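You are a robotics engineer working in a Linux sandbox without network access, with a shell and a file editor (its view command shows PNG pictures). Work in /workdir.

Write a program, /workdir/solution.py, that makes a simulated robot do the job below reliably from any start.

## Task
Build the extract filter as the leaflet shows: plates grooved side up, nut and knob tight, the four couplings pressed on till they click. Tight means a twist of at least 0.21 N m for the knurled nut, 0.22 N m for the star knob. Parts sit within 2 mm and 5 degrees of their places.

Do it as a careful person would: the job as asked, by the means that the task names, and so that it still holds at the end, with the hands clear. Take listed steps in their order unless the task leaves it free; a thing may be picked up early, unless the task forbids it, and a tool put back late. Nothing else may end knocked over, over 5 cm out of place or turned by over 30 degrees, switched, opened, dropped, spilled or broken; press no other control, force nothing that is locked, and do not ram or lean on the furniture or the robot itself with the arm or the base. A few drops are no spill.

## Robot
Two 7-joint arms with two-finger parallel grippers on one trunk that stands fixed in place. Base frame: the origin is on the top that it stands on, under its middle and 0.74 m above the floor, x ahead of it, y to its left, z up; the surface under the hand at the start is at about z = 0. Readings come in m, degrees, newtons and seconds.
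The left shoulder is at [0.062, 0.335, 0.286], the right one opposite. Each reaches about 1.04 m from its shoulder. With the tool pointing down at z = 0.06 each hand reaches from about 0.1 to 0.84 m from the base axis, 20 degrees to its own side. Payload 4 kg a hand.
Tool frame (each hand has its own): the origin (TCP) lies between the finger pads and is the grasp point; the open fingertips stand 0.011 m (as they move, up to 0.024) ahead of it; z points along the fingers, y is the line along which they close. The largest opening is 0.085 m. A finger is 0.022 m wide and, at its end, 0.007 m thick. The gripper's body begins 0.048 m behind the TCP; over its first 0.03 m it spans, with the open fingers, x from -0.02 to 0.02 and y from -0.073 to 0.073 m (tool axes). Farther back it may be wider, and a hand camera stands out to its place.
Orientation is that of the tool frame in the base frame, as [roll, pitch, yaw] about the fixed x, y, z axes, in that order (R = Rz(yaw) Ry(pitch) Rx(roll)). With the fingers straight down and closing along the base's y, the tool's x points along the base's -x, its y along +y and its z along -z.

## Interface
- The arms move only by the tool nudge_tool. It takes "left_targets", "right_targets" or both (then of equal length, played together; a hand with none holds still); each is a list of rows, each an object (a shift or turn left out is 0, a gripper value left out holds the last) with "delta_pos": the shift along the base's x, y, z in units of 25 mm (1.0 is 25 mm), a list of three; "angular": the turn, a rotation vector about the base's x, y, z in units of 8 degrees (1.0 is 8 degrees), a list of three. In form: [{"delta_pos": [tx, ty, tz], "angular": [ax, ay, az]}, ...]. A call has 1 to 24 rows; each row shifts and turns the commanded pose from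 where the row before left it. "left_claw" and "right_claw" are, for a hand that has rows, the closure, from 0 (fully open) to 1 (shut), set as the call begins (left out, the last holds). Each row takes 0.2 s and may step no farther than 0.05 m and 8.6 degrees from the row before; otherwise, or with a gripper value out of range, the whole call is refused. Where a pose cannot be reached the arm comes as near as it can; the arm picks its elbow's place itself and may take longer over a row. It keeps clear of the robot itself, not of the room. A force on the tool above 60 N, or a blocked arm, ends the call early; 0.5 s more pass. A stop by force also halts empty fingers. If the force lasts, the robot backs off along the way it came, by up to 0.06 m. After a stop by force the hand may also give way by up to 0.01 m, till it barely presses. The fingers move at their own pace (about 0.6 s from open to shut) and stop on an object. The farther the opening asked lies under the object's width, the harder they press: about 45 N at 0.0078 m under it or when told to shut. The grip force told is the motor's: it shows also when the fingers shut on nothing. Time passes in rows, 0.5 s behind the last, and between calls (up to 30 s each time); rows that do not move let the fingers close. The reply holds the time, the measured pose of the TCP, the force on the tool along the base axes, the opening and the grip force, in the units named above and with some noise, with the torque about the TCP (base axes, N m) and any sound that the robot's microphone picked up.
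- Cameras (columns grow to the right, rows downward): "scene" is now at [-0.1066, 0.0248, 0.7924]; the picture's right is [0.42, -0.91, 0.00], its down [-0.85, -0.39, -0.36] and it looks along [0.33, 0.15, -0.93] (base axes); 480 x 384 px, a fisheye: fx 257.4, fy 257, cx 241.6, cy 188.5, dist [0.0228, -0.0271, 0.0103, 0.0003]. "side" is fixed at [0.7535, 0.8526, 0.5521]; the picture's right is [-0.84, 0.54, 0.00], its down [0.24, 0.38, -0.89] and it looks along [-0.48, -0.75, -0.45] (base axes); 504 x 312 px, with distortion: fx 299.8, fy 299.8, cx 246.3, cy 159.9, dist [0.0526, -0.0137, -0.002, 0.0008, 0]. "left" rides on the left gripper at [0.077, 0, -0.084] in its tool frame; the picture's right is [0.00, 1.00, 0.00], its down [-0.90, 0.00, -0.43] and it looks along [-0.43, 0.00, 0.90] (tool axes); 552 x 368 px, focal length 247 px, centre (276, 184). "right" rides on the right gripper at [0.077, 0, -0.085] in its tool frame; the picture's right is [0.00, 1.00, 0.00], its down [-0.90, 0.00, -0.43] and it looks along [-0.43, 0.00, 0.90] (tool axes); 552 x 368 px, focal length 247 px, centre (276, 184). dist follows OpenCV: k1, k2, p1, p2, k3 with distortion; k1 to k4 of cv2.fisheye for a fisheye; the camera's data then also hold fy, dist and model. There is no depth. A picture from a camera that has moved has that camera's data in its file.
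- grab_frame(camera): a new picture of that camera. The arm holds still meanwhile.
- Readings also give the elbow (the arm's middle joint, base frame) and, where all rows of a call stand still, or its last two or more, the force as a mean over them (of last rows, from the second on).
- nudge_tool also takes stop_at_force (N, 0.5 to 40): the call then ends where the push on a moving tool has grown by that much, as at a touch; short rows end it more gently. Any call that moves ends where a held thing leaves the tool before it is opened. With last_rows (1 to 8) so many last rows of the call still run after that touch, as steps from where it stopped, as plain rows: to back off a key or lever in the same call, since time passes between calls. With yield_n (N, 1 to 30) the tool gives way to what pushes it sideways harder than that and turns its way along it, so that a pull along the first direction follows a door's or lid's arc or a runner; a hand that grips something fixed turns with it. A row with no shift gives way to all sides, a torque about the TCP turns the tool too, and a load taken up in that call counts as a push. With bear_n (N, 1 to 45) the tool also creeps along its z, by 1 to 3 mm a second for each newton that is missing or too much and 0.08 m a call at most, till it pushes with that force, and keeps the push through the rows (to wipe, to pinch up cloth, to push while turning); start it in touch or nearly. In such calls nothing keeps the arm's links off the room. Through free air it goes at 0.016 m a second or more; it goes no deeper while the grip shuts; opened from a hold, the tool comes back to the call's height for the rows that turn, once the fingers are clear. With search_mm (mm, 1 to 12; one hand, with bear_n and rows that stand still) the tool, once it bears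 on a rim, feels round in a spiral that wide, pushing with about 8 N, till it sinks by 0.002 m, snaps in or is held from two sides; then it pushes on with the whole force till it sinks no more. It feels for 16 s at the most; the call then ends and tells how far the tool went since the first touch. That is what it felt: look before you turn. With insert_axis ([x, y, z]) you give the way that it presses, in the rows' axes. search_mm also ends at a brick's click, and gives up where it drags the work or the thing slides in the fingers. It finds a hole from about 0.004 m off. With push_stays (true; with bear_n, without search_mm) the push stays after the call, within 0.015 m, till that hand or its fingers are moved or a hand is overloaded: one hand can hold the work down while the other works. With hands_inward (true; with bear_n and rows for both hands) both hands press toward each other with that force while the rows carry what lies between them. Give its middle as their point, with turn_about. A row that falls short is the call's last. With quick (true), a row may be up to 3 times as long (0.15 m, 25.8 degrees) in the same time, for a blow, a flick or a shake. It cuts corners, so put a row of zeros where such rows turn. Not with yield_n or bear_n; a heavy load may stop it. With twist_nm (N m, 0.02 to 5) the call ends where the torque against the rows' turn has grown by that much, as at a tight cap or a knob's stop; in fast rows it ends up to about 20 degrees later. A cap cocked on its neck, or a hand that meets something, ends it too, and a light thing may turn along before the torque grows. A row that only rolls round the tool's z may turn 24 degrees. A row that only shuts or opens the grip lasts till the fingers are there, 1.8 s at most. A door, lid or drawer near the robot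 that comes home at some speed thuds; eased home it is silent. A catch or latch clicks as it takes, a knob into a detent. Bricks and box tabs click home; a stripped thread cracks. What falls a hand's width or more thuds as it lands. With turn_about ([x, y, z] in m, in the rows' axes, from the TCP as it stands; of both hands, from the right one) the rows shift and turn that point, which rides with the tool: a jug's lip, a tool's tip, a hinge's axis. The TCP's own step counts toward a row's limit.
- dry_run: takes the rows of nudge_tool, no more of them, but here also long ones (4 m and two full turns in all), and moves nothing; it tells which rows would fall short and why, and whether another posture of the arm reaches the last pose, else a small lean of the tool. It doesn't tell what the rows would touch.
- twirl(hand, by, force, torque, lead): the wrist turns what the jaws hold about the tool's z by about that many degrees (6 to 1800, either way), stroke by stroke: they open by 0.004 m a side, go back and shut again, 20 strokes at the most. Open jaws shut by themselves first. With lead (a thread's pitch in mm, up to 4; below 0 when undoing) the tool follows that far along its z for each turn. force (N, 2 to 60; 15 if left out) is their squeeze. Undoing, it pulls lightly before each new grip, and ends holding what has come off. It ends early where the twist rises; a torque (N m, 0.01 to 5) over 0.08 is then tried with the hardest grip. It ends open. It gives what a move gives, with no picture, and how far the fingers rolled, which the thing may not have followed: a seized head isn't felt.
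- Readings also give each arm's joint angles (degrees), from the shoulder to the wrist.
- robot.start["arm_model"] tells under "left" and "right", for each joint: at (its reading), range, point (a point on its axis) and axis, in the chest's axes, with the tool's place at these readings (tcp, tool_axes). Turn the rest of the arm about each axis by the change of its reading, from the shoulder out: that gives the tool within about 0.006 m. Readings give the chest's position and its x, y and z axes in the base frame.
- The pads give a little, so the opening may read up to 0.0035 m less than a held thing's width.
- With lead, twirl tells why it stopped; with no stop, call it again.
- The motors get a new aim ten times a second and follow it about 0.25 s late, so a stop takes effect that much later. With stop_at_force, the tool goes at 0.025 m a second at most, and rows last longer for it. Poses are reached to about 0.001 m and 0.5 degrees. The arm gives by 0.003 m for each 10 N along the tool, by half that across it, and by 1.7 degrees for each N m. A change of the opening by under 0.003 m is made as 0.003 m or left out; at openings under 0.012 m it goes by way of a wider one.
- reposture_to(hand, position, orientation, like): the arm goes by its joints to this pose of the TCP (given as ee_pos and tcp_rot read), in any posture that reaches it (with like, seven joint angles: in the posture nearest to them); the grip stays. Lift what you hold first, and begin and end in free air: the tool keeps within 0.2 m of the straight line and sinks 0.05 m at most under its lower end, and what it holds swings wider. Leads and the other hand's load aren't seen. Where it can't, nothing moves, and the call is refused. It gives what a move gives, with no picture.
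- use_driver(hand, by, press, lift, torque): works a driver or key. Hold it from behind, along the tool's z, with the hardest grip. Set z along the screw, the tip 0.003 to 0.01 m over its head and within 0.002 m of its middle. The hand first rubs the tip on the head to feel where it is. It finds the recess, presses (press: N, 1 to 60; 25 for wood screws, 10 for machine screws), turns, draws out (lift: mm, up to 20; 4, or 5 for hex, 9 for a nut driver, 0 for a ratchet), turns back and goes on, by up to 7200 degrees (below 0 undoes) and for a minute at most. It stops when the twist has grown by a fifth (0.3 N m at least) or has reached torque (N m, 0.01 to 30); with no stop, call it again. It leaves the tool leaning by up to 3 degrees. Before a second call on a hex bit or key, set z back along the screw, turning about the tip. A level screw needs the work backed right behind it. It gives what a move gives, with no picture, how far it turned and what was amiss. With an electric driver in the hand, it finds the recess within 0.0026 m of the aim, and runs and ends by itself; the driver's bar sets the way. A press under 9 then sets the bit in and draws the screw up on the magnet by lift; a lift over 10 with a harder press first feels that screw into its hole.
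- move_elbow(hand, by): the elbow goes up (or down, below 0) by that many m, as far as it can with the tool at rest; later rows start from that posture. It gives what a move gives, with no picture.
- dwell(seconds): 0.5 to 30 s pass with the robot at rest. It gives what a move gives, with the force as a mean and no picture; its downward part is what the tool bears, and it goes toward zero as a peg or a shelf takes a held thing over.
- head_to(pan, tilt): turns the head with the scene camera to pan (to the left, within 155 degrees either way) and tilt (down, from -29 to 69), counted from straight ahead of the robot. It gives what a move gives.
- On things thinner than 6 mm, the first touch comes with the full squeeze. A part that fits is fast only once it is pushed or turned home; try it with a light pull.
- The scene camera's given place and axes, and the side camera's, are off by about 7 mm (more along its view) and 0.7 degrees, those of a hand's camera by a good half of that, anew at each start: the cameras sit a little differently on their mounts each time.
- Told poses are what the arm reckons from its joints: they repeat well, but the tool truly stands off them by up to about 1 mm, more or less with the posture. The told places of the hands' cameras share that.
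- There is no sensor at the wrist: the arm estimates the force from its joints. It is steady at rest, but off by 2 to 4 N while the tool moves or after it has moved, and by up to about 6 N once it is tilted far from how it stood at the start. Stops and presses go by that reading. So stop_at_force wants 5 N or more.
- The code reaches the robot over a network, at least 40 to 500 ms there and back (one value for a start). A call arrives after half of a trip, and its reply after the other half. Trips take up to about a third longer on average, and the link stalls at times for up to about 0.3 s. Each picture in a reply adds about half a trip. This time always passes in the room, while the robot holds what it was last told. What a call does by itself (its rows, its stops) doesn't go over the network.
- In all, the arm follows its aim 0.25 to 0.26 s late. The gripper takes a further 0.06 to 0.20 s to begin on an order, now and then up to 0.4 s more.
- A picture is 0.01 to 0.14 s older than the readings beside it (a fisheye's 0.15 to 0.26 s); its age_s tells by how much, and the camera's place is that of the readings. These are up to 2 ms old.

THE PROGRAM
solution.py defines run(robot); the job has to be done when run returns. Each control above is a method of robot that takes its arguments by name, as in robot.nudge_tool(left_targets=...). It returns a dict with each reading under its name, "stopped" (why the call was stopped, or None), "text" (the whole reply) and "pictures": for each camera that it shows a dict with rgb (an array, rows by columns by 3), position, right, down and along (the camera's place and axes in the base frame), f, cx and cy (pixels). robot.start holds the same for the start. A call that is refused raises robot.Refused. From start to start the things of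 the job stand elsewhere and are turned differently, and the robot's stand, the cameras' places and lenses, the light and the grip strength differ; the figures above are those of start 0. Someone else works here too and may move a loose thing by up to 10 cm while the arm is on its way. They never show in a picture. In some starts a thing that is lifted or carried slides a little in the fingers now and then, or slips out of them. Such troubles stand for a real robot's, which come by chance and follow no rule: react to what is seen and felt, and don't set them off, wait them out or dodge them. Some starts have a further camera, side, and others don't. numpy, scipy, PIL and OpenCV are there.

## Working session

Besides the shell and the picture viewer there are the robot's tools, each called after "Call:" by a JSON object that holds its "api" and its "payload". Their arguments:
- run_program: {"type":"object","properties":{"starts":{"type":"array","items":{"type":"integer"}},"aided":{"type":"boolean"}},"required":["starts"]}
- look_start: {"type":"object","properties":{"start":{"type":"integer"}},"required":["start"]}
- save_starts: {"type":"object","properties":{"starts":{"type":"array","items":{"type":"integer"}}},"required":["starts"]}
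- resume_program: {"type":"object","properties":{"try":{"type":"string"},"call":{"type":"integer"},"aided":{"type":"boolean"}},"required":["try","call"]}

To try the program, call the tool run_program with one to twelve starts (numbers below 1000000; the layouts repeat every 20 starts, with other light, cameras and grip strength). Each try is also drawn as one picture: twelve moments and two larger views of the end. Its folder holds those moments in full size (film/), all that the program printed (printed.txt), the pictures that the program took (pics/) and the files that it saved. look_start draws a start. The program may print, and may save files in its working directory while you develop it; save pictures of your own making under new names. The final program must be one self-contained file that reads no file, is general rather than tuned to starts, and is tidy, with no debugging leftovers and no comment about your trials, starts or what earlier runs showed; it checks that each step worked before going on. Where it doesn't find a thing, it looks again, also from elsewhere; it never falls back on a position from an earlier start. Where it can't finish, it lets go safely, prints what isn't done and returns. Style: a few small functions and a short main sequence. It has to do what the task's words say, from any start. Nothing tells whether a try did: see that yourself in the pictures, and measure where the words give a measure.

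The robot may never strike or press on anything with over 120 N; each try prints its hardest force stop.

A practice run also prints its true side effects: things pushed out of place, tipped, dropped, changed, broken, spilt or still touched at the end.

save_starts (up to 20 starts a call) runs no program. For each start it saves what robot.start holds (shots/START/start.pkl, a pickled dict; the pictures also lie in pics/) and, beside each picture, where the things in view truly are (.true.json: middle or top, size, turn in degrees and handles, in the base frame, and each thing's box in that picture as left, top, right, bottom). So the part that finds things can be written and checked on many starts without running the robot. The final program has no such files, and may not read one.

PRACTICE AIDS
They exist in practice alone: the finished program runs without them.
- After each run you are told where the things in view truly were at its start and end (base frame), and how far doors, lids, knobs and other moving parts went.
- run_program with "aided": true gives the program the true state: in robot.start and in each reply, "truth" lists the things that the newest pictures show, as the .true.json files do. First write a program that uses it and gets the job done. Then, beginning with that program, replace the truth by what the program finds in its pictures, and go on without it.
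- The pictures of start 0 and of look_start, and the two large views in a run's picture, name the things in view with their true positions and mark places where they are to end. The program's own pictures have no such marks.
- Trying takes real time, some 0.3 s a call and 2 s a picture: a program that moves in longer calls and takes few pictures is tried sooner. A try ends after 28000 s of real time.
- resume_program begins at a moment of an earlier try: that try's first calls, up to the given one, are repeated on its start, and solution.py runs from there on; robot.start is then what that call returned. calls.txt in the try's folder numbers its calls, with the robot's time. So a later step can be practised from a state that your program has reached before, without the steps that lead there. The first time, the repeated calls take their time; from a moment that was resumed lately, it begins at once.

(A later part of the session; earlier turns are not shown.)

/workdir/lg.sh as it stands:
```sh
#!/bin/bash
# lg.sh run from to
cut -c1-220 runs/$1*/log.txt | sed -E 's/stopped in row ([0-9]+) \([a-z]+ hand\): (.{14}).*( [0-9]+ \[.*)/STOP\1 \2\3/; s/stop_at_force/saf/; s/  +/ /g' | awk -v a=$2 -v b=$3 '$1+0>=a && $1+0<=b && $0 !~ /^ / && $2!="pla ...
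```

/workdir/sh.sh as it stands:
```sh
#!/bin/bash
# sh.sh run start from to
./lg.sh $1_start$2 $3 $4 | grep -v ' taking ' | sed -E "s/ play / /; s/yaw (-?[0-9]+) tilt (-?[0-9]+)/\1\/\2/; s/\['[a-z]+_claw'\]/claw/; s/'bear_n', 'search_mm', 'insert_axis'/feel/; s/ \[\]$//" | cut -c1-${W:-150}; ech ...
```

Call:
{"api": "run_program", "payload": {"starts": [100,101,102,103,104,105,106,107,108,109,110,111]}}

```text
start 100: the program ran to its end; ended at 1882 s after 692 calls; force stops 0; side effects: none; picture: runs/031_start100/film.png
truly, at the start (base frame, m): outlet plate middle [0.262, -0.102, 0.005], turned 9.0 degrees; filter pad middle [0.226, 0.486, 0.019], turned -95.0 degrees; inlet plate middle [0.018, -0.226, 0.005], turned 73.0 degrees; filter pad middle [0.218, 0.398, 0.019], turned -95.0 degrees; outlet plate middle [0.409, -0.135, 0.005], turned 78.0 degrees; filter pad middle [0.21, 0.31, 0.019], turned -95.0 degrees; inlet plate middle [0.127, 0.208, 0.005], turned 64.0 degrees; filter pad middle [0.302, 0.434, 0.019], turned -95.0 degrees; outlet plate middle [0.112, -0.044, 0.005], turned -75.0 degrees; filter pad middle [0.293, 0.347, 0.019], turned -95.0 degrees; pressure disc middle [0.266, -0.245, 0.005], turned 150.0 degrees; filter bell middle [0.532, -0.192, 0.068], turned 133.0 degrees; sealing washer middle [0.461, -0.298, 0.004], turned -111.0 degrees; knurled nut middle [0.167, 0.062, 0.007], turned 64.0 degrees; star knob middle [0.394, -0.389, 0.013], turned -110.0 degrees; inlet tail middle [0.411, 0.437, 0.011], turned -135.0 degrees
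truly, at the end (base frame, m): outlet plate middle [0.29, 0.11, 0.069], turned -99.0 degrees; filter pad middle [0.29, 0.11, 0.104], turned -56.0 degrees; inlet plate middle [0.29, 0.11, 0.083], turned -41.0 degrees; filter pad middle [0.29, 0.11, 0.076], turned -56.0 degrees; outlet plate middle [0.29, 0.11, 0.041], turned -40.0 degrees; filter pad middle [0.29, 0.11, 0.048], turned -95.0 degrees; inlet plate middle [0.29, 0.11, 0.055], turned 44.0 degrees; filter pad middle [0.29, 0.11, 0.09], turned -57.0 degrees; outlet plate middle [0.289, 0.11, 0.097], turned 176.0 degrees; filter pad middle [0.289, 0.11, 0.062], turned -65.0 degrees; pressure disc middle [0.29, 0.111, 0.111], turned 5.0 degrees; filter bell middle [0.29, 0.11, 0.096], turned 173.0 degrees; knurled nut middle [0.29, 0.11, 0.123], turned 100.0 degrees; star knob middle [0.29, 0.11, 0.184], turned -154.0 degrees; inlet tail middle [0.29, 0.236, 0.056], turned 54.0 degrees; pressure gauge middle [0.29, 0.185, 0.053], turned -158.0 degrees
276 Setback: the green plate is not in the fingers
627 Setback: the blue tail is not in the fingers

start 101: the program ran to its end; ended at 1599 s after 566 calls; force stops 0; side effects: none; picture: runs/031_start101/film.png
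truly, at the start (base frame, m): outlet plate middle [0.045, -0.197, 0.005], turned 16.0 degrees; filter pad middle [0.178, 0.371, 0.019], turned -74.0 degrees; inlet plate middle [0.201, -0.156, 0.005], turned 92.0 degrees; filter pad middle [0.201, 0.286, 0.019], turned -74.0 degrees; outlet plate middle [0.242, -0.354, 0.005], turned 63.0 degrees; filter pad middle [0.225, 0.201, 0.019], turned -74.0 degrees; inlet plate middle [0.392, 0.06, 0.005], turned -126.0 degrees; filter pad middle [0.266, 0.35, 0.019], turned -74.0 degrees; outlet plate middle [0.486, -0.375, 0.005], turned 66.0 degrees; filter pad middle [0.29, 0.265, 0.019], turned -74.0 degrees; pressure disc middle [0.351, -0.372, 0.005], turned -15.0 degrees; filter bell middle [0.378, -0.203, 0.068], turned -64.0 degrees; sealing washer middle [0.334, -0.282, 0.004], turned -111.0 degrees; knurled nut middle [0.156, -0.034, 0.007], turned -18.0 degrees; star knob middle [0.406, -0.05, 0.013], turned 179.0 degrees; inlet tail middle [0.532, 0.452, 0.011], turned -49.0 degrees
truly, at the end (base frame, m): outlet plate middle [0.29, 0.01, 0.041], turned 37.0 degrees; filter pad middle [0.29, 0.01, 0.104], turned -65.0 degrees; inlet plate middle [0.291, 0.01, 0.083], turned -147.0 degrees; filter pad middle [0.29, 0.01, 0.076], turned -84.0 degrees; outlet plate middle [0.29, 0.01, 0.097], turned 13.0 degrees; filter pad middle [0.29, 0.01, 0.048], turned -83.0 degrees; inlet plate middle [0.29, 0.01, 0.055], turned -86.0 degrees; filter pad middle [0.291, 0.01, 0.09], turned -64.0 degrees; outlet plate middle [0.291, 0.01, 0.069], turned -64.0 degrees; filter pad middle [0.29, 0.01, 0.062], turned -65.0 degrees; pressure disc middle [0.29, 0.01, 0.111], turned -125.0 degrees; filter bell middle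 [0.29, 0.011, 0.096], turned 126.0 degrees; knurled nut middle [0.29, 0.01, 0.123], turned 59.0 degrees; star knob middle [0.29, 0.01, 0.184], turned -23.0 degrees; inlet tail middle [0.29, 0.136, 0.056], turned 69.0 degrees; pressure gauge middle [0.29, 0.085, 0.053], turned -92.0 degrees

start 102: the program ran to its end; ended at 1743 s after 628 calls; force stops 0; side effects: none; picture: runs/031_start102/film.png
truly, at the start (base frame, m): outlet plate middle [0.372, -0.152, 0.005], turned 148.0 degrees; filter pad middle [0.246, 0.433, 0.019], turned -90.0 degrees; inlet plate middle [0.252, -0.172, 0.005], turned 70.0 degrees; filter pad middle [0.246, 0.345, 0.019], turned -90.0 degrees; outlet plate middle [0.181, -0.347, 0.005], turned -48.0 degrees; filter pad middle [0.247, 0.257, 0.019], turned -90.0 degrees; inlet plate middle [0.195, -0.028, 0.005], turned 115.0 degrees; filter pad middle [0.326, 0.39, 0.019], turned -90.0 degrees; outlet plate middle [0.071, -0.097, 0.005], turned -175.0 degrees; filter pad middle [0.326, 0.302, 0.019], turned -90.0 degrees; pressure disc middle [0.386, -0.378, 0.005], turned -23.0 degrees; filter bell middle [0.388, -0.003, 0.068], turned -46.0 degrees; sealing washer middle [0.215, -0.262, 0.004], turned -171.0 degrees; knurled nut middle [0.288, -0.245, 0.007], turned -8.0 degrees; star knob middle [0.468, -0.47, 0.013], turned 107.0 degrees; inlet tail middle [0.554, 0.218, 0.011], turned -142.0 degrees
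truly, at the end (base frame, m): outlet plate middle [0.29, 0.01, 0.069], turned -43.0 degrees; filter pad middle [0.29, 0.011, 0.104], turned 89.0 degrees; inlet plate middle [0.29, 0.01, 0.083], turned -20.0 degrees; filter pad middle [0.29, 0.01, 0.076], turned 72.0 degrees; outlet plate middle [0.29, 0.01, 0.097], turned 162.0 degrees; filter pad middle [0.29, 0.01, 0.048], turned 49.0 degrees; inlet plate middle [0.289, 0.01, 0.055], turned 136.0 degrees; filter pad middle [0.29, 0.01, 0.09], turned 90.0 degrees; outlet plate middle [0.29, 0.01, 0.041], turned 85.0 degrees; filter pad middle [0.29, 0.011, 0.062], turned 72.0 degrees; pressure disc middle [0.29, 0.01, 0.111], turned 147.0 degrees; filter bell middle [0.29, 0.01, 0.096], turned 175.0 degrees; sealing washer middle [0.291, 0.01, 0.167], turned -143.0 degrees; knurled nut middle [0.29, 0.01, 0.123], turned -20.0 degrees; star knob middle [0.29, 0.01, 0.184], turned 121.0 degrees; inlet tail middle [0.29, 0.135, 0.056], turned 53.0 degrees

start 103: the program ran to its end; ended at 1653 s after 633 calls; force stops 0; side effects: none; picture: runs/031_start103/film.png
truly, at the start (base frame, m): outlet plate middle [0.121, 0.217, 0.005], turned -8.0 degrees; filter pad middle [0.202, 0.556, 0.019], turned -93.0 degrees; inlet plate middle [0.118, 0.078, 0.005], turned -163.0 degrees; filter pad middle [0.196, 0.468, 0.019], turned -93.0 degrees; outlet plate middle [0.19, -0.318, 0.005], turned 42.0 degrees; filter pad middle [0.191, 0.38, 0.019], turned -93.0 degrees; inlet plate middle [0.009, -0.094, 0.005], turned -82.0 degrees; filter pad middle [0.279, 0.507, 0.019], turned -93.0 degrees; outlet plate middle [0.376, -0.004, 0.005], turned 70.0 degrees; filter pad middle [0.273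, 0.419, 0.019], turned -93.0 degrees; pressure disc middle [0.273, -0.216, 0.005], turned -128.0 degrees; filter bell middle [0.333, -0.313, 0.068], turned 92.0 degrees; sealing washer middle [0.301, -0.059, 0.004], turned 64.0 degrees; knurled nut middle [0.343, 0.118, 0.007], turned 2.0 degrees; star knob middle [0.227, -0.084, 0.013], turned 34.0 degrees; inlet tail middle [0.016, 0.447, 0.011], turned -51.0 degrees
truly, at the end (base frame, m): outlet plate middle [0.24, 0.16, 0.069], turned 15.0 degrees; filter pad middle [0.24, 0.16, 0.104], turned 32.0 degrees; inlet plate middle [0.24, 0.16, 0.055], turned -162.0 degrees; filter pad middle [0.24, 0.16, 0.076], turned -54.0 degrees; outlet plate middle [0.24, 0.16, 0.097], turned -115.0 degrees; filter pad middle [0.24, 0.16, 0.048], turned -71.0 degrees; inlet plate middle [0.24, 0.16, 0.083], turned -142.0 degrees; filter pad middle [0.239, 0.16, 0.09], turned -41.0 degrees; outlet plate middle [0.241, 0.16, 0.041], turned -63.0 degrees; filter pad middle [0.24, 0.16, 0.062], turned -62.0 degrees; pressure disc middle [0.24, 0.16, 0.111], turned 93.0 degrees; filter bell middle [0.241, 0.16, 0.096], turned 92.0 degrees; sealing washer middle [0.24, 0.16, 0.167], turned 76.0 degrees; knurled nut middle [0.24, 0.16, 0.123], turned 27.0 degrees; star knob middle [0.24, 0.16, 0.184], turned -43.0 degrees; inlet tail middle [0.241, 0.285, 0.056], turned 55.0 degrees
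360 Setback: the knurled nut has moved

start 104: the program ran to its end; ended at 1953 s after 764 calls; force stops 0; side effects: none; picture: runs/031_start104/film.png
truly, at the start (base frame, m): outlet plate middle [0.201, 0.095, 0.005], turned -82.0 degrees; filter pad middle [0.309, 0.559, 0.019], turned -97.0 degrees; inlet plate middle [0.39, 0.065, 0.005], turned -127.0 degrees; filter pad middle [0.299, 0.471, 0.019], turned -97.0 degrees; outlet plate middle [0.117, 0.039, 0.005], turned 75.0 degrees; filter pad middle [0.289, 0.384, 0.019], turned -97.0 degrees; inlet plate middle [0.294, -0.085, 0.005], turned -85.0 degrees; filter pad middle [0.383, 0.506, 0.019], turned -97.0 degrees; outlet plate middle [0.391, -0.073, 0.005], turned -8.0 degrees; filter pad middle [0.373, 0.419, 0.019], turned -97.0 degrees; pressure disc middle [0.078, -0.164, 0.005], turned -136.0 degrees; filter bell middle [0.574, -0.292, 0.068], turned 62.0 degrees; sealing washer middle [0.365, -0.424, 0.004], turned 130.0 degrees; knurled nut middle [0.39, -0.182, 0.007], turned 117.0 degrees; star knob middle [0.461, -0.219, 0.013], turned 92.0 degrees; inlet tail middle [0.12, 0.245, 0.011], turned 177.0 degrees
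truly, at the end (base frame, m): outlet plate middle [0.289, 0.11, 0.097], turned -22.0 degrees; filter pad middle [0.29, 0.109, 0.062], turned 52.0 degrees; inlet plate middle [0.291, 0.11, 0.055], turned -89.0 degrees; filter pad middle [0.29, 0.11, 0.104], turned -46.0 degrees; outlet plate middle [0.289, 0.11, 0.069], turned 55.0 degrees; filter pad middle [0.291, 0.11, 0.076], turned -65.0 degrees; inlet plate middle [0.291, 0.11, 0.083], turned -73.0 degrees; filter pad middle [0.29, 0.11, 0.048], turned 55.0 degrees; outlet plate middle [0.291, 0.11, 0.041], turned 31.0 degrees; filter pad middle [0.29, 0.109, 0.09], turned -149.0 degrees; pressure disc middle [0.289, 0.11, 0.111], turned 85.0 degrees; filter bell middle [0.29, 0.11, 0.096], turned -108.0 degrees; knurled nut middle [0.29, 0.11, 0.123], turned -106.0 degrees; star knob middle [0.29, 0.11, 0.184], turned -145.0 degrees; inlet tail middle [0.29, 0.235, 0.056], turned 25.0 degrees; pressure gauge middle [0.29, 0.185, 0.053], turned 33.0 degrees
330 Setback: the pressure disc is not in the fingers
399 Setback: the knurled nut has moved
625 Setback: the red tail is not in the fingers

start 105: the program ran to its end; ended at 1489 s after 595 calls; force stops 0; side effects: none; picture: runs/031_start105/film.png
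truly, at the start (base frame, m): outlet plate middle [0.186, 0.008, 0.005], turned -174.0 degrees; filter pad middle [0.246, 0.395, 0.019], turned -91.0 degrees; inlet plate middle [0.538, -0.261, 0.005], turned 78.0 degrees; filter pad middle [0.244, 0.307, 0.019], turned -91.0 degrees; outlet plate middle [0.596, -0.394, 0.005], turned 21.0 degrees; filter pad middle [0.243, 0.219, 0.019], turned -91.0 degrees; inlet plate middle [0.196, -0.342, 0.005], turned 136.0 degrees; filter pad middle [0.325, 0.349, 0.019], turned -91.0 degrees; outlet plate middle [0.397, -0.316, 0.005], turned 171.0 degrees; filter pad middle [0.323, 0.261, 0.019], turned -91.0 degrees; pressure disc middle [0.185, -0.488, 0.005], turned 161.0 degrees; filter bell middle [0.416, -0.132, 0.068], turned -113.0 degrees; sealing washer middle [0.284, -0.167, 0.004], turned -89.0 degrees; knurled nut middle [0.428, -0.024, 0.007], turned 142.0 degrees; star knob middle [0.22, -0.164, 0.013], turned -13.0 degrees; inlet tail middle [0.552, 0.279, 0.011], turned 106.0 degrees
truly, at the end (base frame, m): outlet plate middle [0.291, 0.01, 0.097], turned -56.0 degrees; filter pad middle [0.29, 0.01, 0.104], turned -63.0 degrees; inlet plate middle [0.29, 0.01, 0.055], turned 120.0 degrees; filter pad middle [0.29, 0.01, 0.076], turned -90.0 degrees; outlet plate middle [0.291, 0.01, 0.041], turned -123.0 degrees; filter pad middle [0.29, 0.01, 0.048], turned -93.0 degrees; inlet plate middle [0.29, 0.009, 0.083], turned 124.0 degrees; filter pad middle [0.29, 0.01, 0.09], turned -63.0 degrees; outlet plate middle [0.29, 0.01, 0.069], turned 40.0 degrees; filter pad middle [0.289, 0.01, 0.062], turned -70.0 degrees; pressure disc middle [0.291, 0.01, 0.111], turned 122.0 degrees; filter bell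 middle [0.29, 0.01, 0.096], turned 67.0 degrees; knurled nut middle [0.29, 0.01, 0.123], turned 39.0 degrees; star knob middle [0.29, 0.01, 0.184], turned -42.0 degrees; inlet tail middle [0.29, 0.135, 0.056], turned 70.0 degrees; pressure gauge middle [0.29, 0.085, 0.053], turned 91.0 degrees
333 Setback: the knurled nut has moved

start 106: the program ran to its end; ended at 2150 s after 939 calls; force stops 0; side effects: df knob on the floor; picture: runs/031_start106/film.png
truly, at the start (base frame, m): outlet plate middle [0.197, -0.211, 0.005], turned 132.0 degrees; filter pad middle [0.186, 0.404, 0.019], turned -96.0 degrees; inlet plate middle [0.152, -0.451, 0.005], turned -3.0 degrees; filter pad middle [0.177, 0.317, 0.019], turned -96.0 degrees; outlet plate middle [0.578, -0.38, 0.005], turned -60.0 degrees; filter pad middle [0.168, 0.229, 0.019], turned -96.0 degrees; inlet plate middle [0.423, 0.009, 0.005], turned -36.0 degrees; filter pad middle [0.261, 0.352, 0.019], turned -96.0 degrees; outlet plate middle [0.059, -0.214, 0.005], turned -65.0 degrees; filter pad middle [0.252, 0.265, 0.019], turned -96.0 degrees; pressure disc middle [0.362, -0.493, 0.005], turned 123.0 degrees; filter bell middle [0.316, -0.205, 0.068], turned 19.0 degrees; sealing washer middle [0.414, -0.273, 0.004], turned -139.0 degrees; knurled nut middle [0.442, -0.075, 0.007], turned 18.0 degrees; star knob middle [0.333, -0.381, 0.013], turned 154.0 degrees; inlet tail middle [0.413, 0.147, 0.011], turned 97.0 degrees
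truly, at the end (base frame, m): outlet plate middle [0.29, 0.009, 0.097], turned -109.0 degrees; filter pad middle [0.291, 0.01, 0.104], turned -66.0 degrees; inlet plate middle [0.291, 0.01, 0.083], turned -32.0 degrees; filter pad middle [0.291, 0.01, 0.076], turned -95.0 degrees; outlet plate middle [0.291, 0.01, 0.069], turned 160.0 degrees; filter pad middle [0.29, 0.01, 0.048], turned -105.0 degrees; inlet plate middle [0.291, 0.01, 0.055], turned -177.0 degrees; filter pad middle [0.29, 0.01, 0.09], turned -75.0 degrees; outlet plate middle [0.29, 0.01, 0.041], turned -75.0 degrees; filter pad middle [0.29, 0.01, 0.062], turned -87.0 degrees; pressure disc middle [0.29, 0.011, 0.11], turned 62.0 degrees; filter bell middle [0.29, 0.009, 0.096], turned 37.0 degrees; knurled nut middle [0.29, 0.01, 0.122], turned 153.0 degrees; star knob middle [1.525, -1.622, -0.727], turned -134.0 degrees; inlet tail middle [0.29, 0.135, 0.056], turned 40.0 degrees; pressure gauge middle [0.29, 0.085, 0.053], turned -95.0 degrees
352 Setback: the knurled nut has moved
480 Setback: the star knob did not get tight
528 Setback: the star knob did not get tight
582 Setback: the star knob did not get tight
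620 Setback: the fingers got no hold on the star knob
677 Setback: the star knob did not get tight
707 Setback: no star knob is to be seen
743 Setback: no star knob is to be seen
769 Setback: no star knob is to be seen
769 SKIPPED star knob

start 107: the program ran to its end; ended at 1926 s after 810 calls; force stops 0; side effects: none; picture: runs/031_start107/film.png
truly, at the start (base frame, m): outlet plate middle [0.166, -0.026, 0.005], turned 137.0 degrees; filter pad middle [0.227, 0.376, 0.019], turned -64.0 degrees; inlet plate middle [0.131, -0.152, 0.005], turned -103.0 degrees; filter pad middle [0.265, 0.297, 0.019], turned -64.0 degrees; outlet plate middle [0.215, -0.348, 0.005], turned 32.0 degrees; filter pad middle [0.303, 0.218, 0.019], turned -64.0 degrees; inlet plate middle [0.476, -0.363, 0.005], turned -104.0 degrees; filter pad middle [0.318, 0.371, 0.019], turned -64.0 degrees; outlet plate middle [0.184, -0.502, 0.005], turned 9.0 degrees; filter pad middle [0.356, 0.292, 0.019], turned -64.0 degrees; pressure disc middle [0.313, -0.215, 0.005], turned 156.0 degrees; filter bell middle [0.35, -0.338, 0.068], turned -96.0 degrees; sealing washer middle [0.362, 0.003, 0.004], turned 128.0 degrees; knurled nut middle [0.45, -0.074, 0.007], turned 86.0 degrees; star knob middle [0.016, -0.104, 0.013], turned 39.0 degrees; inlet tail middle [0.433, 0.009, 0.011], turned 69.0 degrees
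truly, at the end (base frame, m): outlet plate middle [0.29, 0.01, 0.097], turned -163.0 degrees; filter pad middle [0.29, 0.01, 0.104], turned -43.0 degrees; inlet plate middle [0.29, 0.01, 0.055], turned -73.0 degrees; filter pad middle [0.29, 0.01, 0.076], turned -63.0 degrees; outlet plate middle [0.29, 0.01, 0.041], turned -24.0 degrees; filter pad middle [0.29, 0.01, 0.048], turned -57.0 degrees; inlet plate middle [0.29, 0.011, 0.083], turned 145.0 degrees; filter pad middle [0.291, 0.01, 0.09], turned -26.0 degrees; outlet plate middle [0.29, 0.01, 0.069], turned -41.0 degrees; filter pad middle [0.29, 0.01, 0.062], turned -35.0 degrees; pressure disc middle [0.291, 0.01, 0.111], turned 135.0 degrees; filter bell middle [0.291, 0.01, 0.096], turned -46.0 degrees; sealing washer middle [0.29, 0.01, 0.167], turned 78.0 degrees; knurled nut middle [0.29, 0.01, 0.123], turned -120.0 degrees; star knob middle [0.29, 0.01, 0.184], turned 55.0 degrees; inlet tail middle [0.29, 0.135, 0.056], turned 29.0 degrees
368 Setback: the hand did not get down to the sealing washer
476 Setback: the gauge has moved
503 Setback: the gauge is out of reach
541 Setback: the gauge is not where it was
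567 Setback: the gauge is out of reach
609 Setback: the gauge is not where it was
633 Setback: the gauge is out of reach
673 Setback: the gauge is not where it was
699 Setback: the gauge is out of reach
699 SKIPPED gauge

start 108: the program ran to its end; ended at 1665 s after 654 calls; force stops 0; side effects: none; picture: runs/031_start108/film.png
truly, at the start (base frame, m): outlet plate middle [0.454, -0.5, 0.005], turned -71.0 degrees; filter pad middle [0.221, 0.439, 0.019], turned -88.0 degrees; inlet plate middle [0.163, -0.265, 0.005], turned -151.0 degrees; filter pad middle [0.224, 0.351, 0.019], turned -88.0 degrees; outlet plate middle [0.2, -0.007, 0.005], turned 89.0 degrees; filter pad middle [0.227, 0.263, 0.019], turned -88.0 degrees; inlet plate middle [0.346, -0.482, 0.005], turned -59.0 degrees; filter pad middle [0.302, 0.398, 0.019], turned -88.0 degrees; outlet plate middle [0.357, -0.281, 0.005], turned -46.0 degrees; filter pad middle [0.306, 0.31, 0.019], turned -88.0 degrees; pressure disc middle [0.5, -0.372, 0.005], turned 119.0 degrees; filter bell middle [0.406, 0.015, 0.068], turned -179.0 degrees; sealing washer middle [0.318, -0.369, 0.004], turned 175.0 degrees; knurled nut middle [0.242, -0.306, 0.007], turned -173.0 degrees; star knob middle [0.234, -0.409, 0.013], turned 136.0 degrees; inlet tail middle [0.158, 0.07, 0.011], turned -152.0 degrees
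truly, at the end (base frame, m): outlet plate middle [0.29, 0.01, 0.041], turned -32.0 degrees; filter pad middle [0.29, 0.011, 0.104], turned 83.0 degrees; inlet plate middle [0.289, 0.01, 0.055], turned 88.0 degrees; filter pad middle [0.29, 0.011, 0.076], turned 64.0 degrees; outlet plate middle [0.29, 0.011, 0.097], turned -97.0 degrees; filter pad middle [0.289, 0.01, 0.048], turned 41.0 degrees; inlet plate middle [0.29, 0.01, 0.083], turned 11.0 degrees; filter pad middle [0.29, 0.01, 0.09], turned 84.0 degrees; outlet plate middle [0.29, 0.01, 0.069], turned 153.0 degrees; filter pad middle [0.29, 0.011, 0.062], turned 71.0 degrees; pressure disc middle [0.29, 0.01, 0.111], turned 139.0 degrees; filter bell middle [0.29, 0.01, 0.096], turned -169.0 degrees; sealing washer middle [0.29, 0.01, 0.167], turned -84.0 degrees; knurled nut middle [0.29, 0.01, 0.123], turned -94.0 degrees; star knob middle [0.29, 0.01, 0.184], turned -9.0 degrees; inlet tail middle [0.29, 0.135, 0.057], turned 55.0 degrees

start 109: the program ran to its end; ended at 1546 s after 588 calls; force stops 0; side effects: none; picture: runs/031_start109/film.png
truly, at the start (base frame, m): outlet plate middle [0.415, 0.016, 0.005], turned -155.0 degrees; filter pad middle [0.224, 0.495, 0.019], turned -94.0 degrees; inlet plate middle [0.275, -0.086, 0.005], turned -139.0 degrees; filter pad middle [0.218, 0.407, 0.019], turned -94.0 degrees; outlet plate middle [0.582, -0.145, 0.005], turned 38.0 degrees; filter pad middle [0.211, 0.319, 0.019], turned -94.0 degrees; inlet plate middle [0.134, 0.117, 0.005], turned 165.0 degrees; filter pad middle [0.301, 0.445, 0.019], turned -94.0 degrees; outlet plate middle [0.471, -0.198, 0.005], turned -92.0 degrees; filter pad middle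 [0.294, 0.357, 0.019], turned -94.0 degrees; pressure disc middle [0.469, -0.405, 0.005], turned -40.0 degrees; filter bell middle [0.355, -0.239, 0.068], turned 6.0 degrees; sealing washer middle [0.031, -0.126, 0.004], turned -46.0 degrees; knurled nut middle [0.416, -0.102, 0.007], turned 101.0 degrees; star knob middle [0.09, -0.224, 0.013], turned -167.0 degrees; inlet tail middle [0.222, 0.592, 0.011], turned 87.0 degrees
truly, at the end (base frame, m): outlet plate middle [0.29, 0.11, 0.069], turned 62.0 degrees; filter pad middle [0.291, 0.11, 0.104], turned -55.0 degrees; inlet plate middle [0.289, 0.11, 0.083], turned -139.0 degrees; filter pad middle [0.29, 0.11, 0.076], turned -52.0 degrees; outlet plate middle [0.29, 0.11, 0.041], turned 86.0 degrees; filter pad middle [0.29, 0.111, 0.048], turned -84.0 degrees; inlet plate middle [0.29, 0.11, 0.055], turned 123.0 degrees; filter pad middle [0.29, 0.109, 0.09], turned -43.0 degrees; outlet plate middle [0.29, 0.11, 0.097], turned 159.0 degrees; filter pad middle [0.29, 0.11, 0.062], turned -61.0 degrees; pressure disc middle [0.291, 0.11, 0.111], turned -126.0 degrees; filter bell middle [0.29, 0.11, 0.096], turned -98.0 degrees; knurled nut middle [0.29, 0.11, 0.123], turned -156.0 degrees; star knob middle [0.29, 0.11, 0.184], turned 4.0 degrees; inlet tail middle [0.29, 0.235, 0.056], turned 49.0 degrees; pressure gauge middle [0.29, 0.185, 0.053], turned -119.0 degrees

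start 110: the program ran to its end; ended at 1503 s after 592 calls; force stops 0; side effects: none; picture: runs/031_start110/film.png
truly, at the start (base frame, m): outlet plate middle [0.147, 0.141, 0.005], turned -35.0 degrees; filter pad middle [0.235, 0.513, 0.019], turned -90.0 degrees; inlet plate middle [0.096, -0.094, 0.005], turned -170.0 degrees; filter pad middle [0.235, 0.425, 0.019], turned -90.0 degrees; outlet plate middle [0.411, -0.106, 0.005], turned 95.0 degrees; filter pad middle [0.235, 0.337, 0.019], turned -90.0 degrees; inlet plate middle [0.383, -0.013, 0.005], turned -71.0 degrees; filter pad middle [0.315, 0.469, 0.019], turned -90.0 degrees; outlet plate middle [0.161, -0.233, 0.005], turned 9.0 degrees; filter pad middle [0.315, 0.381, 0.019], turned -90.0 degrees; pressure disc middle [0.42, -0.269, 0.005], turned 54.0 degrees; filter bell middle [0.182, 0.036, 0.068], turned 112.0 degrees; sealing washer middle [0.287, -0.124, 0.004], turned -98.0 degrees; knurled nut middle [0.387, 0.079, 0.007], turned -20.0 degrees; star knob middle [0.231, -0.094, 0.013], turned -5.0 degrees; inlet tail middle [0.456, 0.574, 0.011], turned -127.0 degrees
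truly, at the end (base frame, m): outlet plate middle [0.29, 0.109, 0.069], turned -75.0 degrees; filter pad middle [0.29, 0.11, 0.104], turned -48.0 degrees; inlet plate middle [0.29, 0.11, 0.055], turned -110.0 degrees; filter pad middle [0.29, 0.11, 0.076], turned -59.0 degrees; outlet plate middle [0.29, 0.11, 0.041], turned 116.0 degrees; filter pad middle [0.29, 0.11, 0.048], turned -77.0 degrees; inlet plate middle [0.29, 0.111, 0.083], turned -151.0 degrees; filter pad middle [0.291, 0.11, 0.09], turned -47.0 degrees; outlet plate middle [0.29, 0.11, 0.097], turned 29.0 degrees; filter pad middle [0.29, 0.11, 0.062], turned -60.0 degrees; pressure disc middle [0.291, 0.11, 0.111], turned -67.0 degrees; filter bell middle [0.29, 0.11, 0.096], turned 92.0 degrees; sealing washer middle [0.29, 0.11, 0.167], turned -67.0 degrees; knurled nut middle [0.29, 0.11, 0.123], turned 50.0 degrees; star knob middle [0.29, 0.11, 0.184], turned -47.0 degrees; inlet tail middle [0.29, 0.235, 0.056], turned 50.0 degrees

start 111: the program ran to its end; ended at 1687 s after 653 calls; force stops 0; side effects: none; picture: runs/031_start111/film.png
truly, at the start (base frame, m): outlet plate middle [0.2, -0.473, 0.005], turned 57.0 degrees; filter pad middle [0.288, 0.411, 0.019], turned -102.0 degrees; inlet plate middle [0.374, -0.006, 0.005], turned -100.0 degrees; filter pad middle [0.269, 0.325, 0.019], turned -102.0 degrees; outlet plate middle [0.515, -0.263, 0.005], turned 56.0 degrees; filter pad middle [0.25, 0.239, 0.019], turned -102.0 degrees; inlet plate middle [0.386, -0.41, 0.005], turned 170.0 degrees; filter pad middle [0.356, 0.352, 0.019], turned -102.0 degrees; outlet plate middle [0.158, -0.341, 0.005], turned 64.0 degrees; filter pad middle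 [0.338, 0.266, 0.019], turned -102.0 degrees; pressure disc middle [0.298, -0.203, 0.005], turned 143.0 degrees; filter bell middle [0.159, -0.015, 0.068], turned -66.0 degrees; sealing washer middle [0.323, -0.306, 0.004], turned 119.0 degrees; knurled nut middle [0.397, -0.234, 0.007], turned 98.0 degrees; star knob middle [0.111, -0.239, 0.013], turned 43.0 degrees; inlet tail middle [0.56, 0.427, 0.011], turned -12.0 degrees
truly, at the end (base frame, m): outlet plate middle [0.29, 0.01, 0.097], turned 16.0 degrees; filter pad middle [0.29, 0.01, 0.104], turned -63.0 degrees; inlet plate middle [0.29, 0.011, 0.083], turned 130.0 degrees; filter pad middle [0.291, 0.01, 0.076], turned -82.0 degrees; outlet plate middle [0.29, 0.01, 0.041], turned 107.0 degrees; filter pad middle [0.29, 0.01, 0.048], turned -99.0 degrees; inlet plate middle [0.291, 0.01, 0.055], turned 120.0 degrees; filter pad middle [0.29, 0.011, 0.09], turned -63.0 degrees; outlet plate middle [0.29, 0.009, 0.069], turned 64.0 degrees; filter pad middle [0.29, 0.01, 0.062], turned -69.0 degrees; pressure disc middle [0.29, 0.01, 0.111], turned 101.0 degrees; filter bell middle [0.29, 0.01, 0.096], turned -46.0 degrees; sealing washer middle [0.29, 0.01, 0.167], turned 140.0 degrees; knurled nut middle [0.29, 0.01, 0.123], turned 176.0 degrees; star knob middle [0.29, 0.01, 0.184], turned -18.0 degrees; inlet tail middle [0.29, 0.135, 0.056], turned 30.0 degrees
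106 Setback: the hand did not get down to the orange plate
```

```bash
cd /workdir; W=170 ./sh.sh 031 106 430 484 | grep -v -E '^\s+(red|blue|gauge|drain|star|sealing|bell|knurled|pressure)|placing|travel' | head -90
```

```text
430 fit take sealing washer [ 0.413 -0.2735 0. ] shift mm [-0.7 -0.2 0. ] match 1.00
431 r 1048.7 [ 0.4139 -0.2762 0.0579] -80/30 F [0.2, 1.6, 1.4] op 0.034 0.0 1 ['saf']
432 r 1050.5 [ 0.4136 -0.2759 0.028 ] -79/29 F [0.1, 1.9, 2.1] op 0.034 0.2 1 ['saf']
433 fit is_there sealing washer [ 0.4131 -0.2735 0. ] shift mm [ 0.1 -0.1 0. ] match 1.00
434 r 1051.8 [ 0.4138 -0.276 0.0282] -79/29 F [0.0, 1.9, 2.1] op 0.0218 1.9 1 claw
435 r 1052.7 [ 0.4134 -0.2762 0.0686] -79/29 F [1.6, 1.7, -0.2] op 0.0218 2.1 foot [ 0.4129 -0.2736 0.0404] 1
436 r 1056.7 [0.2904 0.0082 0.2641] -69/30 F [1.6, 0.1, 1.2] op 0.0218 2.1 foot [0.2894 0.0108 0.2359] 16
437 r 1058.9 [0.2909 0.0067 0.2273] -70/30 F [1.9, 0.3, 1.9] op 0.0218 2.0 foot [0.2899 0.0093 0.1991] 1 ['saf']
438 fit line_up sealing washer [0.2889 0.0096 0.199 ] shift mm [-1. 0.3 -0.1] match 0.90
439 r 1060.0 [0.2912 0.0067 0.2192] -70/30 F [2.5, -0.9, 1.4] op 0.0218 1.8 foot [0.2892 0.0096 0.1909] 1
440 r 1060.8 [0.2922 0.0067 0.2151] -70/30 F [1.3, 0.0, 2.2] op 0.0218 2.4 foot [0.2902 0.0096 0.1868] 1 ['saf']
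441 r 1061.9 [0.2924 0.0069 0.2121] -70/30 F [1.2, 1.2, 1.9] op 0.0218 1.9 foot [0.2904 0.0098 0.1838] 2 ['saf']
442 r 1062.9 [0.2917 0.0072 0.2094] -70/30 F [1.7, 1.4, 2.5] op 0.0218 2.1 foot [0.2897 0.0101 0.1811] 2 ['saf']
443 r 1065.0 [0.2916 0.0073 0.2034] -70/30 F [0.9, 2.0, 0.5] op 0.0218 1.4 foot [0.2896 0.0102 0.1751] 7 ['saf']
444 r 1066.1 [0.2916 0.0065 0.1922] -70/30 F [1.6, 2.0, 1.4] op 0.0221 2.9 foot [0.2896 0.0094 0.1639] 1 ['saf']
445 r 1067.2 [0.2914 0.0066 0.1919] -70/30 F [1.4, 1.9, 1.5] op 0.0337 0.0 1 claw
446 r 1068.3 [0.2916 0.0072 0.2527] -70/29 F [0.9, 3.2, 1.7] op 0.0337 0.1 2
447 fit set_washer sealing washer [0.2892 0.0093 0.163 ] shift mm [-0.5 -0.6 0. ] match 1.00
448 r 1069.9 [0.2918 0.0071 0.2522] -70/30 F [1.0, 3.2, 1.6] op 0.049 0.1 1 claw
449 r 1074.4 [ 0.3641 -0.2474 0.1545] -148/-2 F [0.0, 2.1, 1.7] op 0.049 0.0 19
450 r 1076.9 [ 0.3274 -0.3804 0.0991] -190/-15 F [1.5, 1.2, 0.4] op 0.049 0.0 9
451 r 1077.7 [ 0.3274 -0.3801 0.0992] -189/-15 F [1.0, 1.3, 0.9] op 0.049 0.0 1 ['saf']
452 fit take star knob [ 0.3333 -0.3816 -0. ] shift mm [1.3 0.1 0. ] match 0.88
453 r 1080.3 [ 0.3283 -0.3816 0.0595] -190/-15 F [1.4, 0.1, 1.6] op 0.049 0.0 1 ['saf']
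454 r 1082.1 [ 0.3288 -0.3812 0.0291] -190/-15 F [0.5, 0.3, 2.3] op 0.049 0.1 1 ['saf']
455 fit is_there star knob [ 0.3346 -0.3817 -0.0017] shift mm [ 1.3 -0.1 -1.7] match 0.23
456 r 1083.8 [ 0.329 -0.3813 0.0293] -190/-15 F [0.6, 0.2, 2.4] op 0.0364 38.2 1 claw
457 r 1084.7 [ 0.3285 -0.381 0.0694] -190/-15 F [0.9, 0.7, 0.9] op 0.0364 38.5 foot [ 0.3327 -0.3817 0.0401] 1
458 r 1088.2 [ 0.4362 -0.3589 0.0722] -189/-14 F [1.2, 0.2, 0.4] op 0.0364 38.5 foot [ 0.4405 -0.3596 0.0429] 10
459 r 1089.1 [ 0.4362 -0.359 0.0691] -190/-14 F [1.8, -0.3, 1.2] op 0.0364 38.2 foot [ 0.4405 -0.3598 0.0398] 1 ['saf']
460 r 1091.3 [ 0.4355 -0.3596 0.0295] -190/-14 F [3.2, 2.0, 1.9] op 0.0364 37.7 foot [ 0.4398 -0.3604 0.0002] 1 ['saf']
461 r 1092.4 [ 0.4354 -0.3596 0.0295] -190/-14 F [3.2, 2.0, 2.2] op 0.049 0.0 1 claw
462 r 1093.4 [ 0.4351 -0.3594 0.0897] -190/-14 F [1.3, 1.5, 0.4] op 0.049 0.1 2
463 r 1094.3 [ 0.4354 -0.3596 0.0899] -190/-14 F [1.6, 1.3, 0.5] op 0.049 0.0 1 claw
464 r 1098.0 [ 0.4283 -0.3664 0.0924] -235/-7 F [1.1, 1.6, -0.1] op 0.049 0.1 14
465 r 1101.5 [ 0.4383 -0.3617 0.0971] 54/0 F [1.4, 1.3, 1.2] op 0.049 0.1 14
466 r 1102.9 [ 0.4403 -0.3598 0.097 ] 50/0 F [1.0, 1.7, 0.7] op 0.049 0.0 4
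467 fit take star knob [ 0.4398 -0.3606 0. ] shift mm [-0.2 -0.5 0. ] match 0.81
468 r 1105.4 [ 0.439 -0.3605 0.0571] 49/0 F [0.0, 0.5, 0.2] op 0.049 0.1 1 ['saf']
469 r 1107.3 [ 0.4402 -0.3605 0.0268] 50/0 F [-0.2, 1.5, 1.4] op 0.049 0.1 1 ['saf']
470 fit is_there star knob [ 0.4394 -0.3614 -0.0008] shift mm [-0.4 -0.9 -0.8] match 0.33
471 r 1109.3 [ 0.44 -0.3607 0.0272] 50/0 F [-0.5, 1.6, 1.5] op 0.0364 46.1 1 claw
472 r 1110.1 [ 0.44 -0.3607 0.0677] 50/0 F [0.3, 2.6, -1.6] op 0.0364 46.3 foot [ 0.44 -0.3607 0.0405] 1
473 r 1115.4 [ 0.2992 -0.003 0.2699] -223/-1 F [1.3, 0.4, 1.5] op 0.0364 45.7 foot [ 0.2983 -0.0032 0.2427] 19
474 r 1116.4 [0.2898 0.0095 0.2703] -219/0 F [-0.1, 0.5, 0.3] op 0.0364 46.2 foot [0.2899 0.0094 0.2431] 2
475 r 1119.6 [0.2901 0.0106 0.226 ] -220/0 F [1.8, 0.4, -0.9] op 0.0364 44.8 foot [0.2902 0.0107 0.1988] 1 ['saf']
476 fit line_up star knob [0.2906 0.011 0.1988] shift mm [ 0.4 0.4 -0. ] match 0.42
477 r 1120.7 [0.2885 0.0092 0.2176] -219/0 F [1.2, 0.9, 1.1] op 0.0364 45.5 foot [0.2887 0.0095 0.1904] 1
478 r 1122.1 [0.2891 0.0106 0.2052] -219/0 F [0.1, 2.8, 2.5] op 0.0354 40.8 foot [0.2892 0.0109 0.178 ] 1 ['saf']
479 twirl 130.0 the grip shut on nothing [0.2853, 0.0082, 0.2041] thud
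480 r 1145.5 [0.286 0.0079 0.2843] -169/0 F [-0.8, -0.1, -0.1] op 0.0 37.6 2
480 !!! Setback: the star knob did not get tight
481 l 1147.2 [0.3393 0.561 0.3993] -269/12 F [0.5, -0.7, 2.2] op 0.0581 0.0 1 claw
482 l 1148.5 [0.3394 0.5609 0.3992] -269/12 F [0.3, -0.6, 2.2] op 0.0847 0.1 1 claw
483 r 1149.6 [0.2858 0.0079 0.2839] -169/0 F [-0.8, -0.2, -0.1] op 0.0119 0.0 1 claw
484 r 1153.4 [0.2851 0.0079 0.3644] -169/0 F [2.1, 1.9, 0.2] op 0.0119 0.0 2 ['saf']
```

```bash
cd /workdir; W=170 ./sh.sh 031 106 500 680 | grep -v -E '^\s+(red|blue|gauge|drain|sealing|bell|knurled|pressure)|placing|travel' | grep -E 'fit|twirl|!!!|foot|star|claw' | grep -v ' l ' | head -90; ls runs/031_start106/fit_{4[5-9],5,6}*
```

```text
515 fit take star knob [ 0.1495 -0.1065 -0. ] shift mm [0.1 1.7 0. ] match 0.44
515 fit is_there star knob [ 0.1495 -0.1065 -0.0001] shift mm [ 0.1 1.7 -0.1] match 0.44
518 fit is_there star knob [ 0.1489 -0.1059 0.0003] shift mm [-0.5 2.3 0.3] match 0.60
523 fit line_up star knob [0.2898 0.014 0.1992] shift mm [-0.8 2.7 0.5] match 0.31
527 twirl 280.0 the grip shut on nothing [0.2901, 0.0084, 0.2033] thud
528 !!! Setback: the star knob did not get tight
534 r 1279.7 [ 0.3399 -0.5597 0.4004] -90/11 F [2.7, 2.5, -0.5] op 0.0853 0.0 1 claw
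535 r 1280.5 [ 0.3399 -0.5597 0.4004] -90/11 F [2.7, 2.5, -0.5] op 0.0853 0.0 1 claw
567 fit take star knob [ 0.4601 -0.2022 -0. ] shift mm [ 0.3 -2.6 0. ] match 0.54
570 fit is_there star knob [ 0.4574 -0.2036 -0.0024] shift mm [-2.7 -1.3 -2.4] match 0.50
577 fit line_up star knob [0.2936 0.0093 0.1976] shift mm [ 2.2 -1.5 -1.7] match 0.31
581 twirl 280.0 the grip shut on nothing [0.2888, 0.0079, 0.2035] thud
582 !!! Setback: the star knob did not get tight
588 r 1410.1 [ 0.3399 -0.5595 0.3999] -89/11 F [-0.7, 1.3, 1.0] op 0.0853 0.0 1 claw
589 r 1411.0 [ 0.3399 -0.5595 0.3999] -89/11 F [-0.7, 1.4, 1.0] op 0.0853 0.0 1 claw
615 fit take star knob [ 0.2564 -0.2968 -0. ] shift mm [0.6 2. 0. ] match 0.50
618 fit is_there star knob [ 0.2568 -0.2934 -0.0024] shift mm [ 0.4 3.5 -2.4] match 0.52
620 !!! Setback: the fingers got no hold on the star knob
628 r 1493.5 [ 0.3399 -0.5596 0.4008] -89/11 F [0.7, 0.7, -0.2] op 0.0853 0.0 1 claw
629 r 1494.6 [ 0.3399 -0.5596 0.4008] -89/11 F [0.7, 0.6, -0.3] op 0.0853 0.0 1 claw
661 fit take star knob [ 0.2579 -0.2996 -0. ] shift mm [-0.3 -1.1 0. ] match 0.71
664 fit is_there star knob [ 0.2575 -0.2994 -0.0004] shift mm [-0.4 0.2 -0.4] match 0.25
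671 fit line_up star knob [0.2907 0.0109 0.1993] shift mm [-0.8 -0.2 0.7] match 0.25
676 twirl 210.0 the grip shut on nothing [0.289, 0.0121, 0.2056] thud, thud, thud
677 !!! Setback: the star knob did not get tight
runs/031_start106/fit_452.jpg
runs/031_start106/fit_455.jpg
runs/031_start106/fit_467.jpg
runs/031_start106/fit_470.jpg
runs/031_start106/fit_476.jpg
runs/031_start106/fit_515.jpg
runs/031_start106/fit_518.jpg
runs/031_start106/fit_523.jpg
runs/031_start106/fit_567.jpg
runs/031_start106/fit_570.jpg
runs/031_start106/fit_577.jpg
runs/031_start106/fit_615.jpg
runs/031_start106/fit_618.jpg
runs/031_start106/fit_661.jpg
runs/031_start106/fit_664.jpg
runs/031_start106/fit_671.jpg
```

```bash
cd /workdir; cat crop.py; d=runs/031_start106; python3 crop.py tmp/v.png 4 2 180 90 370 280 $d/fit_452.jpg $d/fit_467.jpg $d/fit_470.jpg $d/fit_476.jpg $d/fit_515.jpg $d/fit_523.jpg $d/fit_577.jpg $d/fit_671.jpg
```

```text
import sys,cv2,numpy as np
# usage: crop.py out cols scale x0 y0 x1 y1 files...
out,cols,sc=sys.argv[1],int(sys.argv[2]),float(sys.argv[3]); x0,y0,x1,y1=map(int,sys.argv[4:8]); ims=[]
for f in sys.argv[8:]:
    a=cv2.resize(cv2.imread(f)[y0:y1,x0:x1],None,fx=sc,fy=sc,interpolation=cv2.INTER_CUBIC)
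    cv2.putText(a,f.split('/')[-1][:-4],(4,16),0,0.55,(0,255,255),1,cv2.LINE_AA); ims.append(a)
while len(ims)%cols: ims.append(ims[0]*0)
cv2.imwrite(out,np.vstack([np.hstack(ims[i:i+cols]) for i in range(0,len(ims),cols)]))
```

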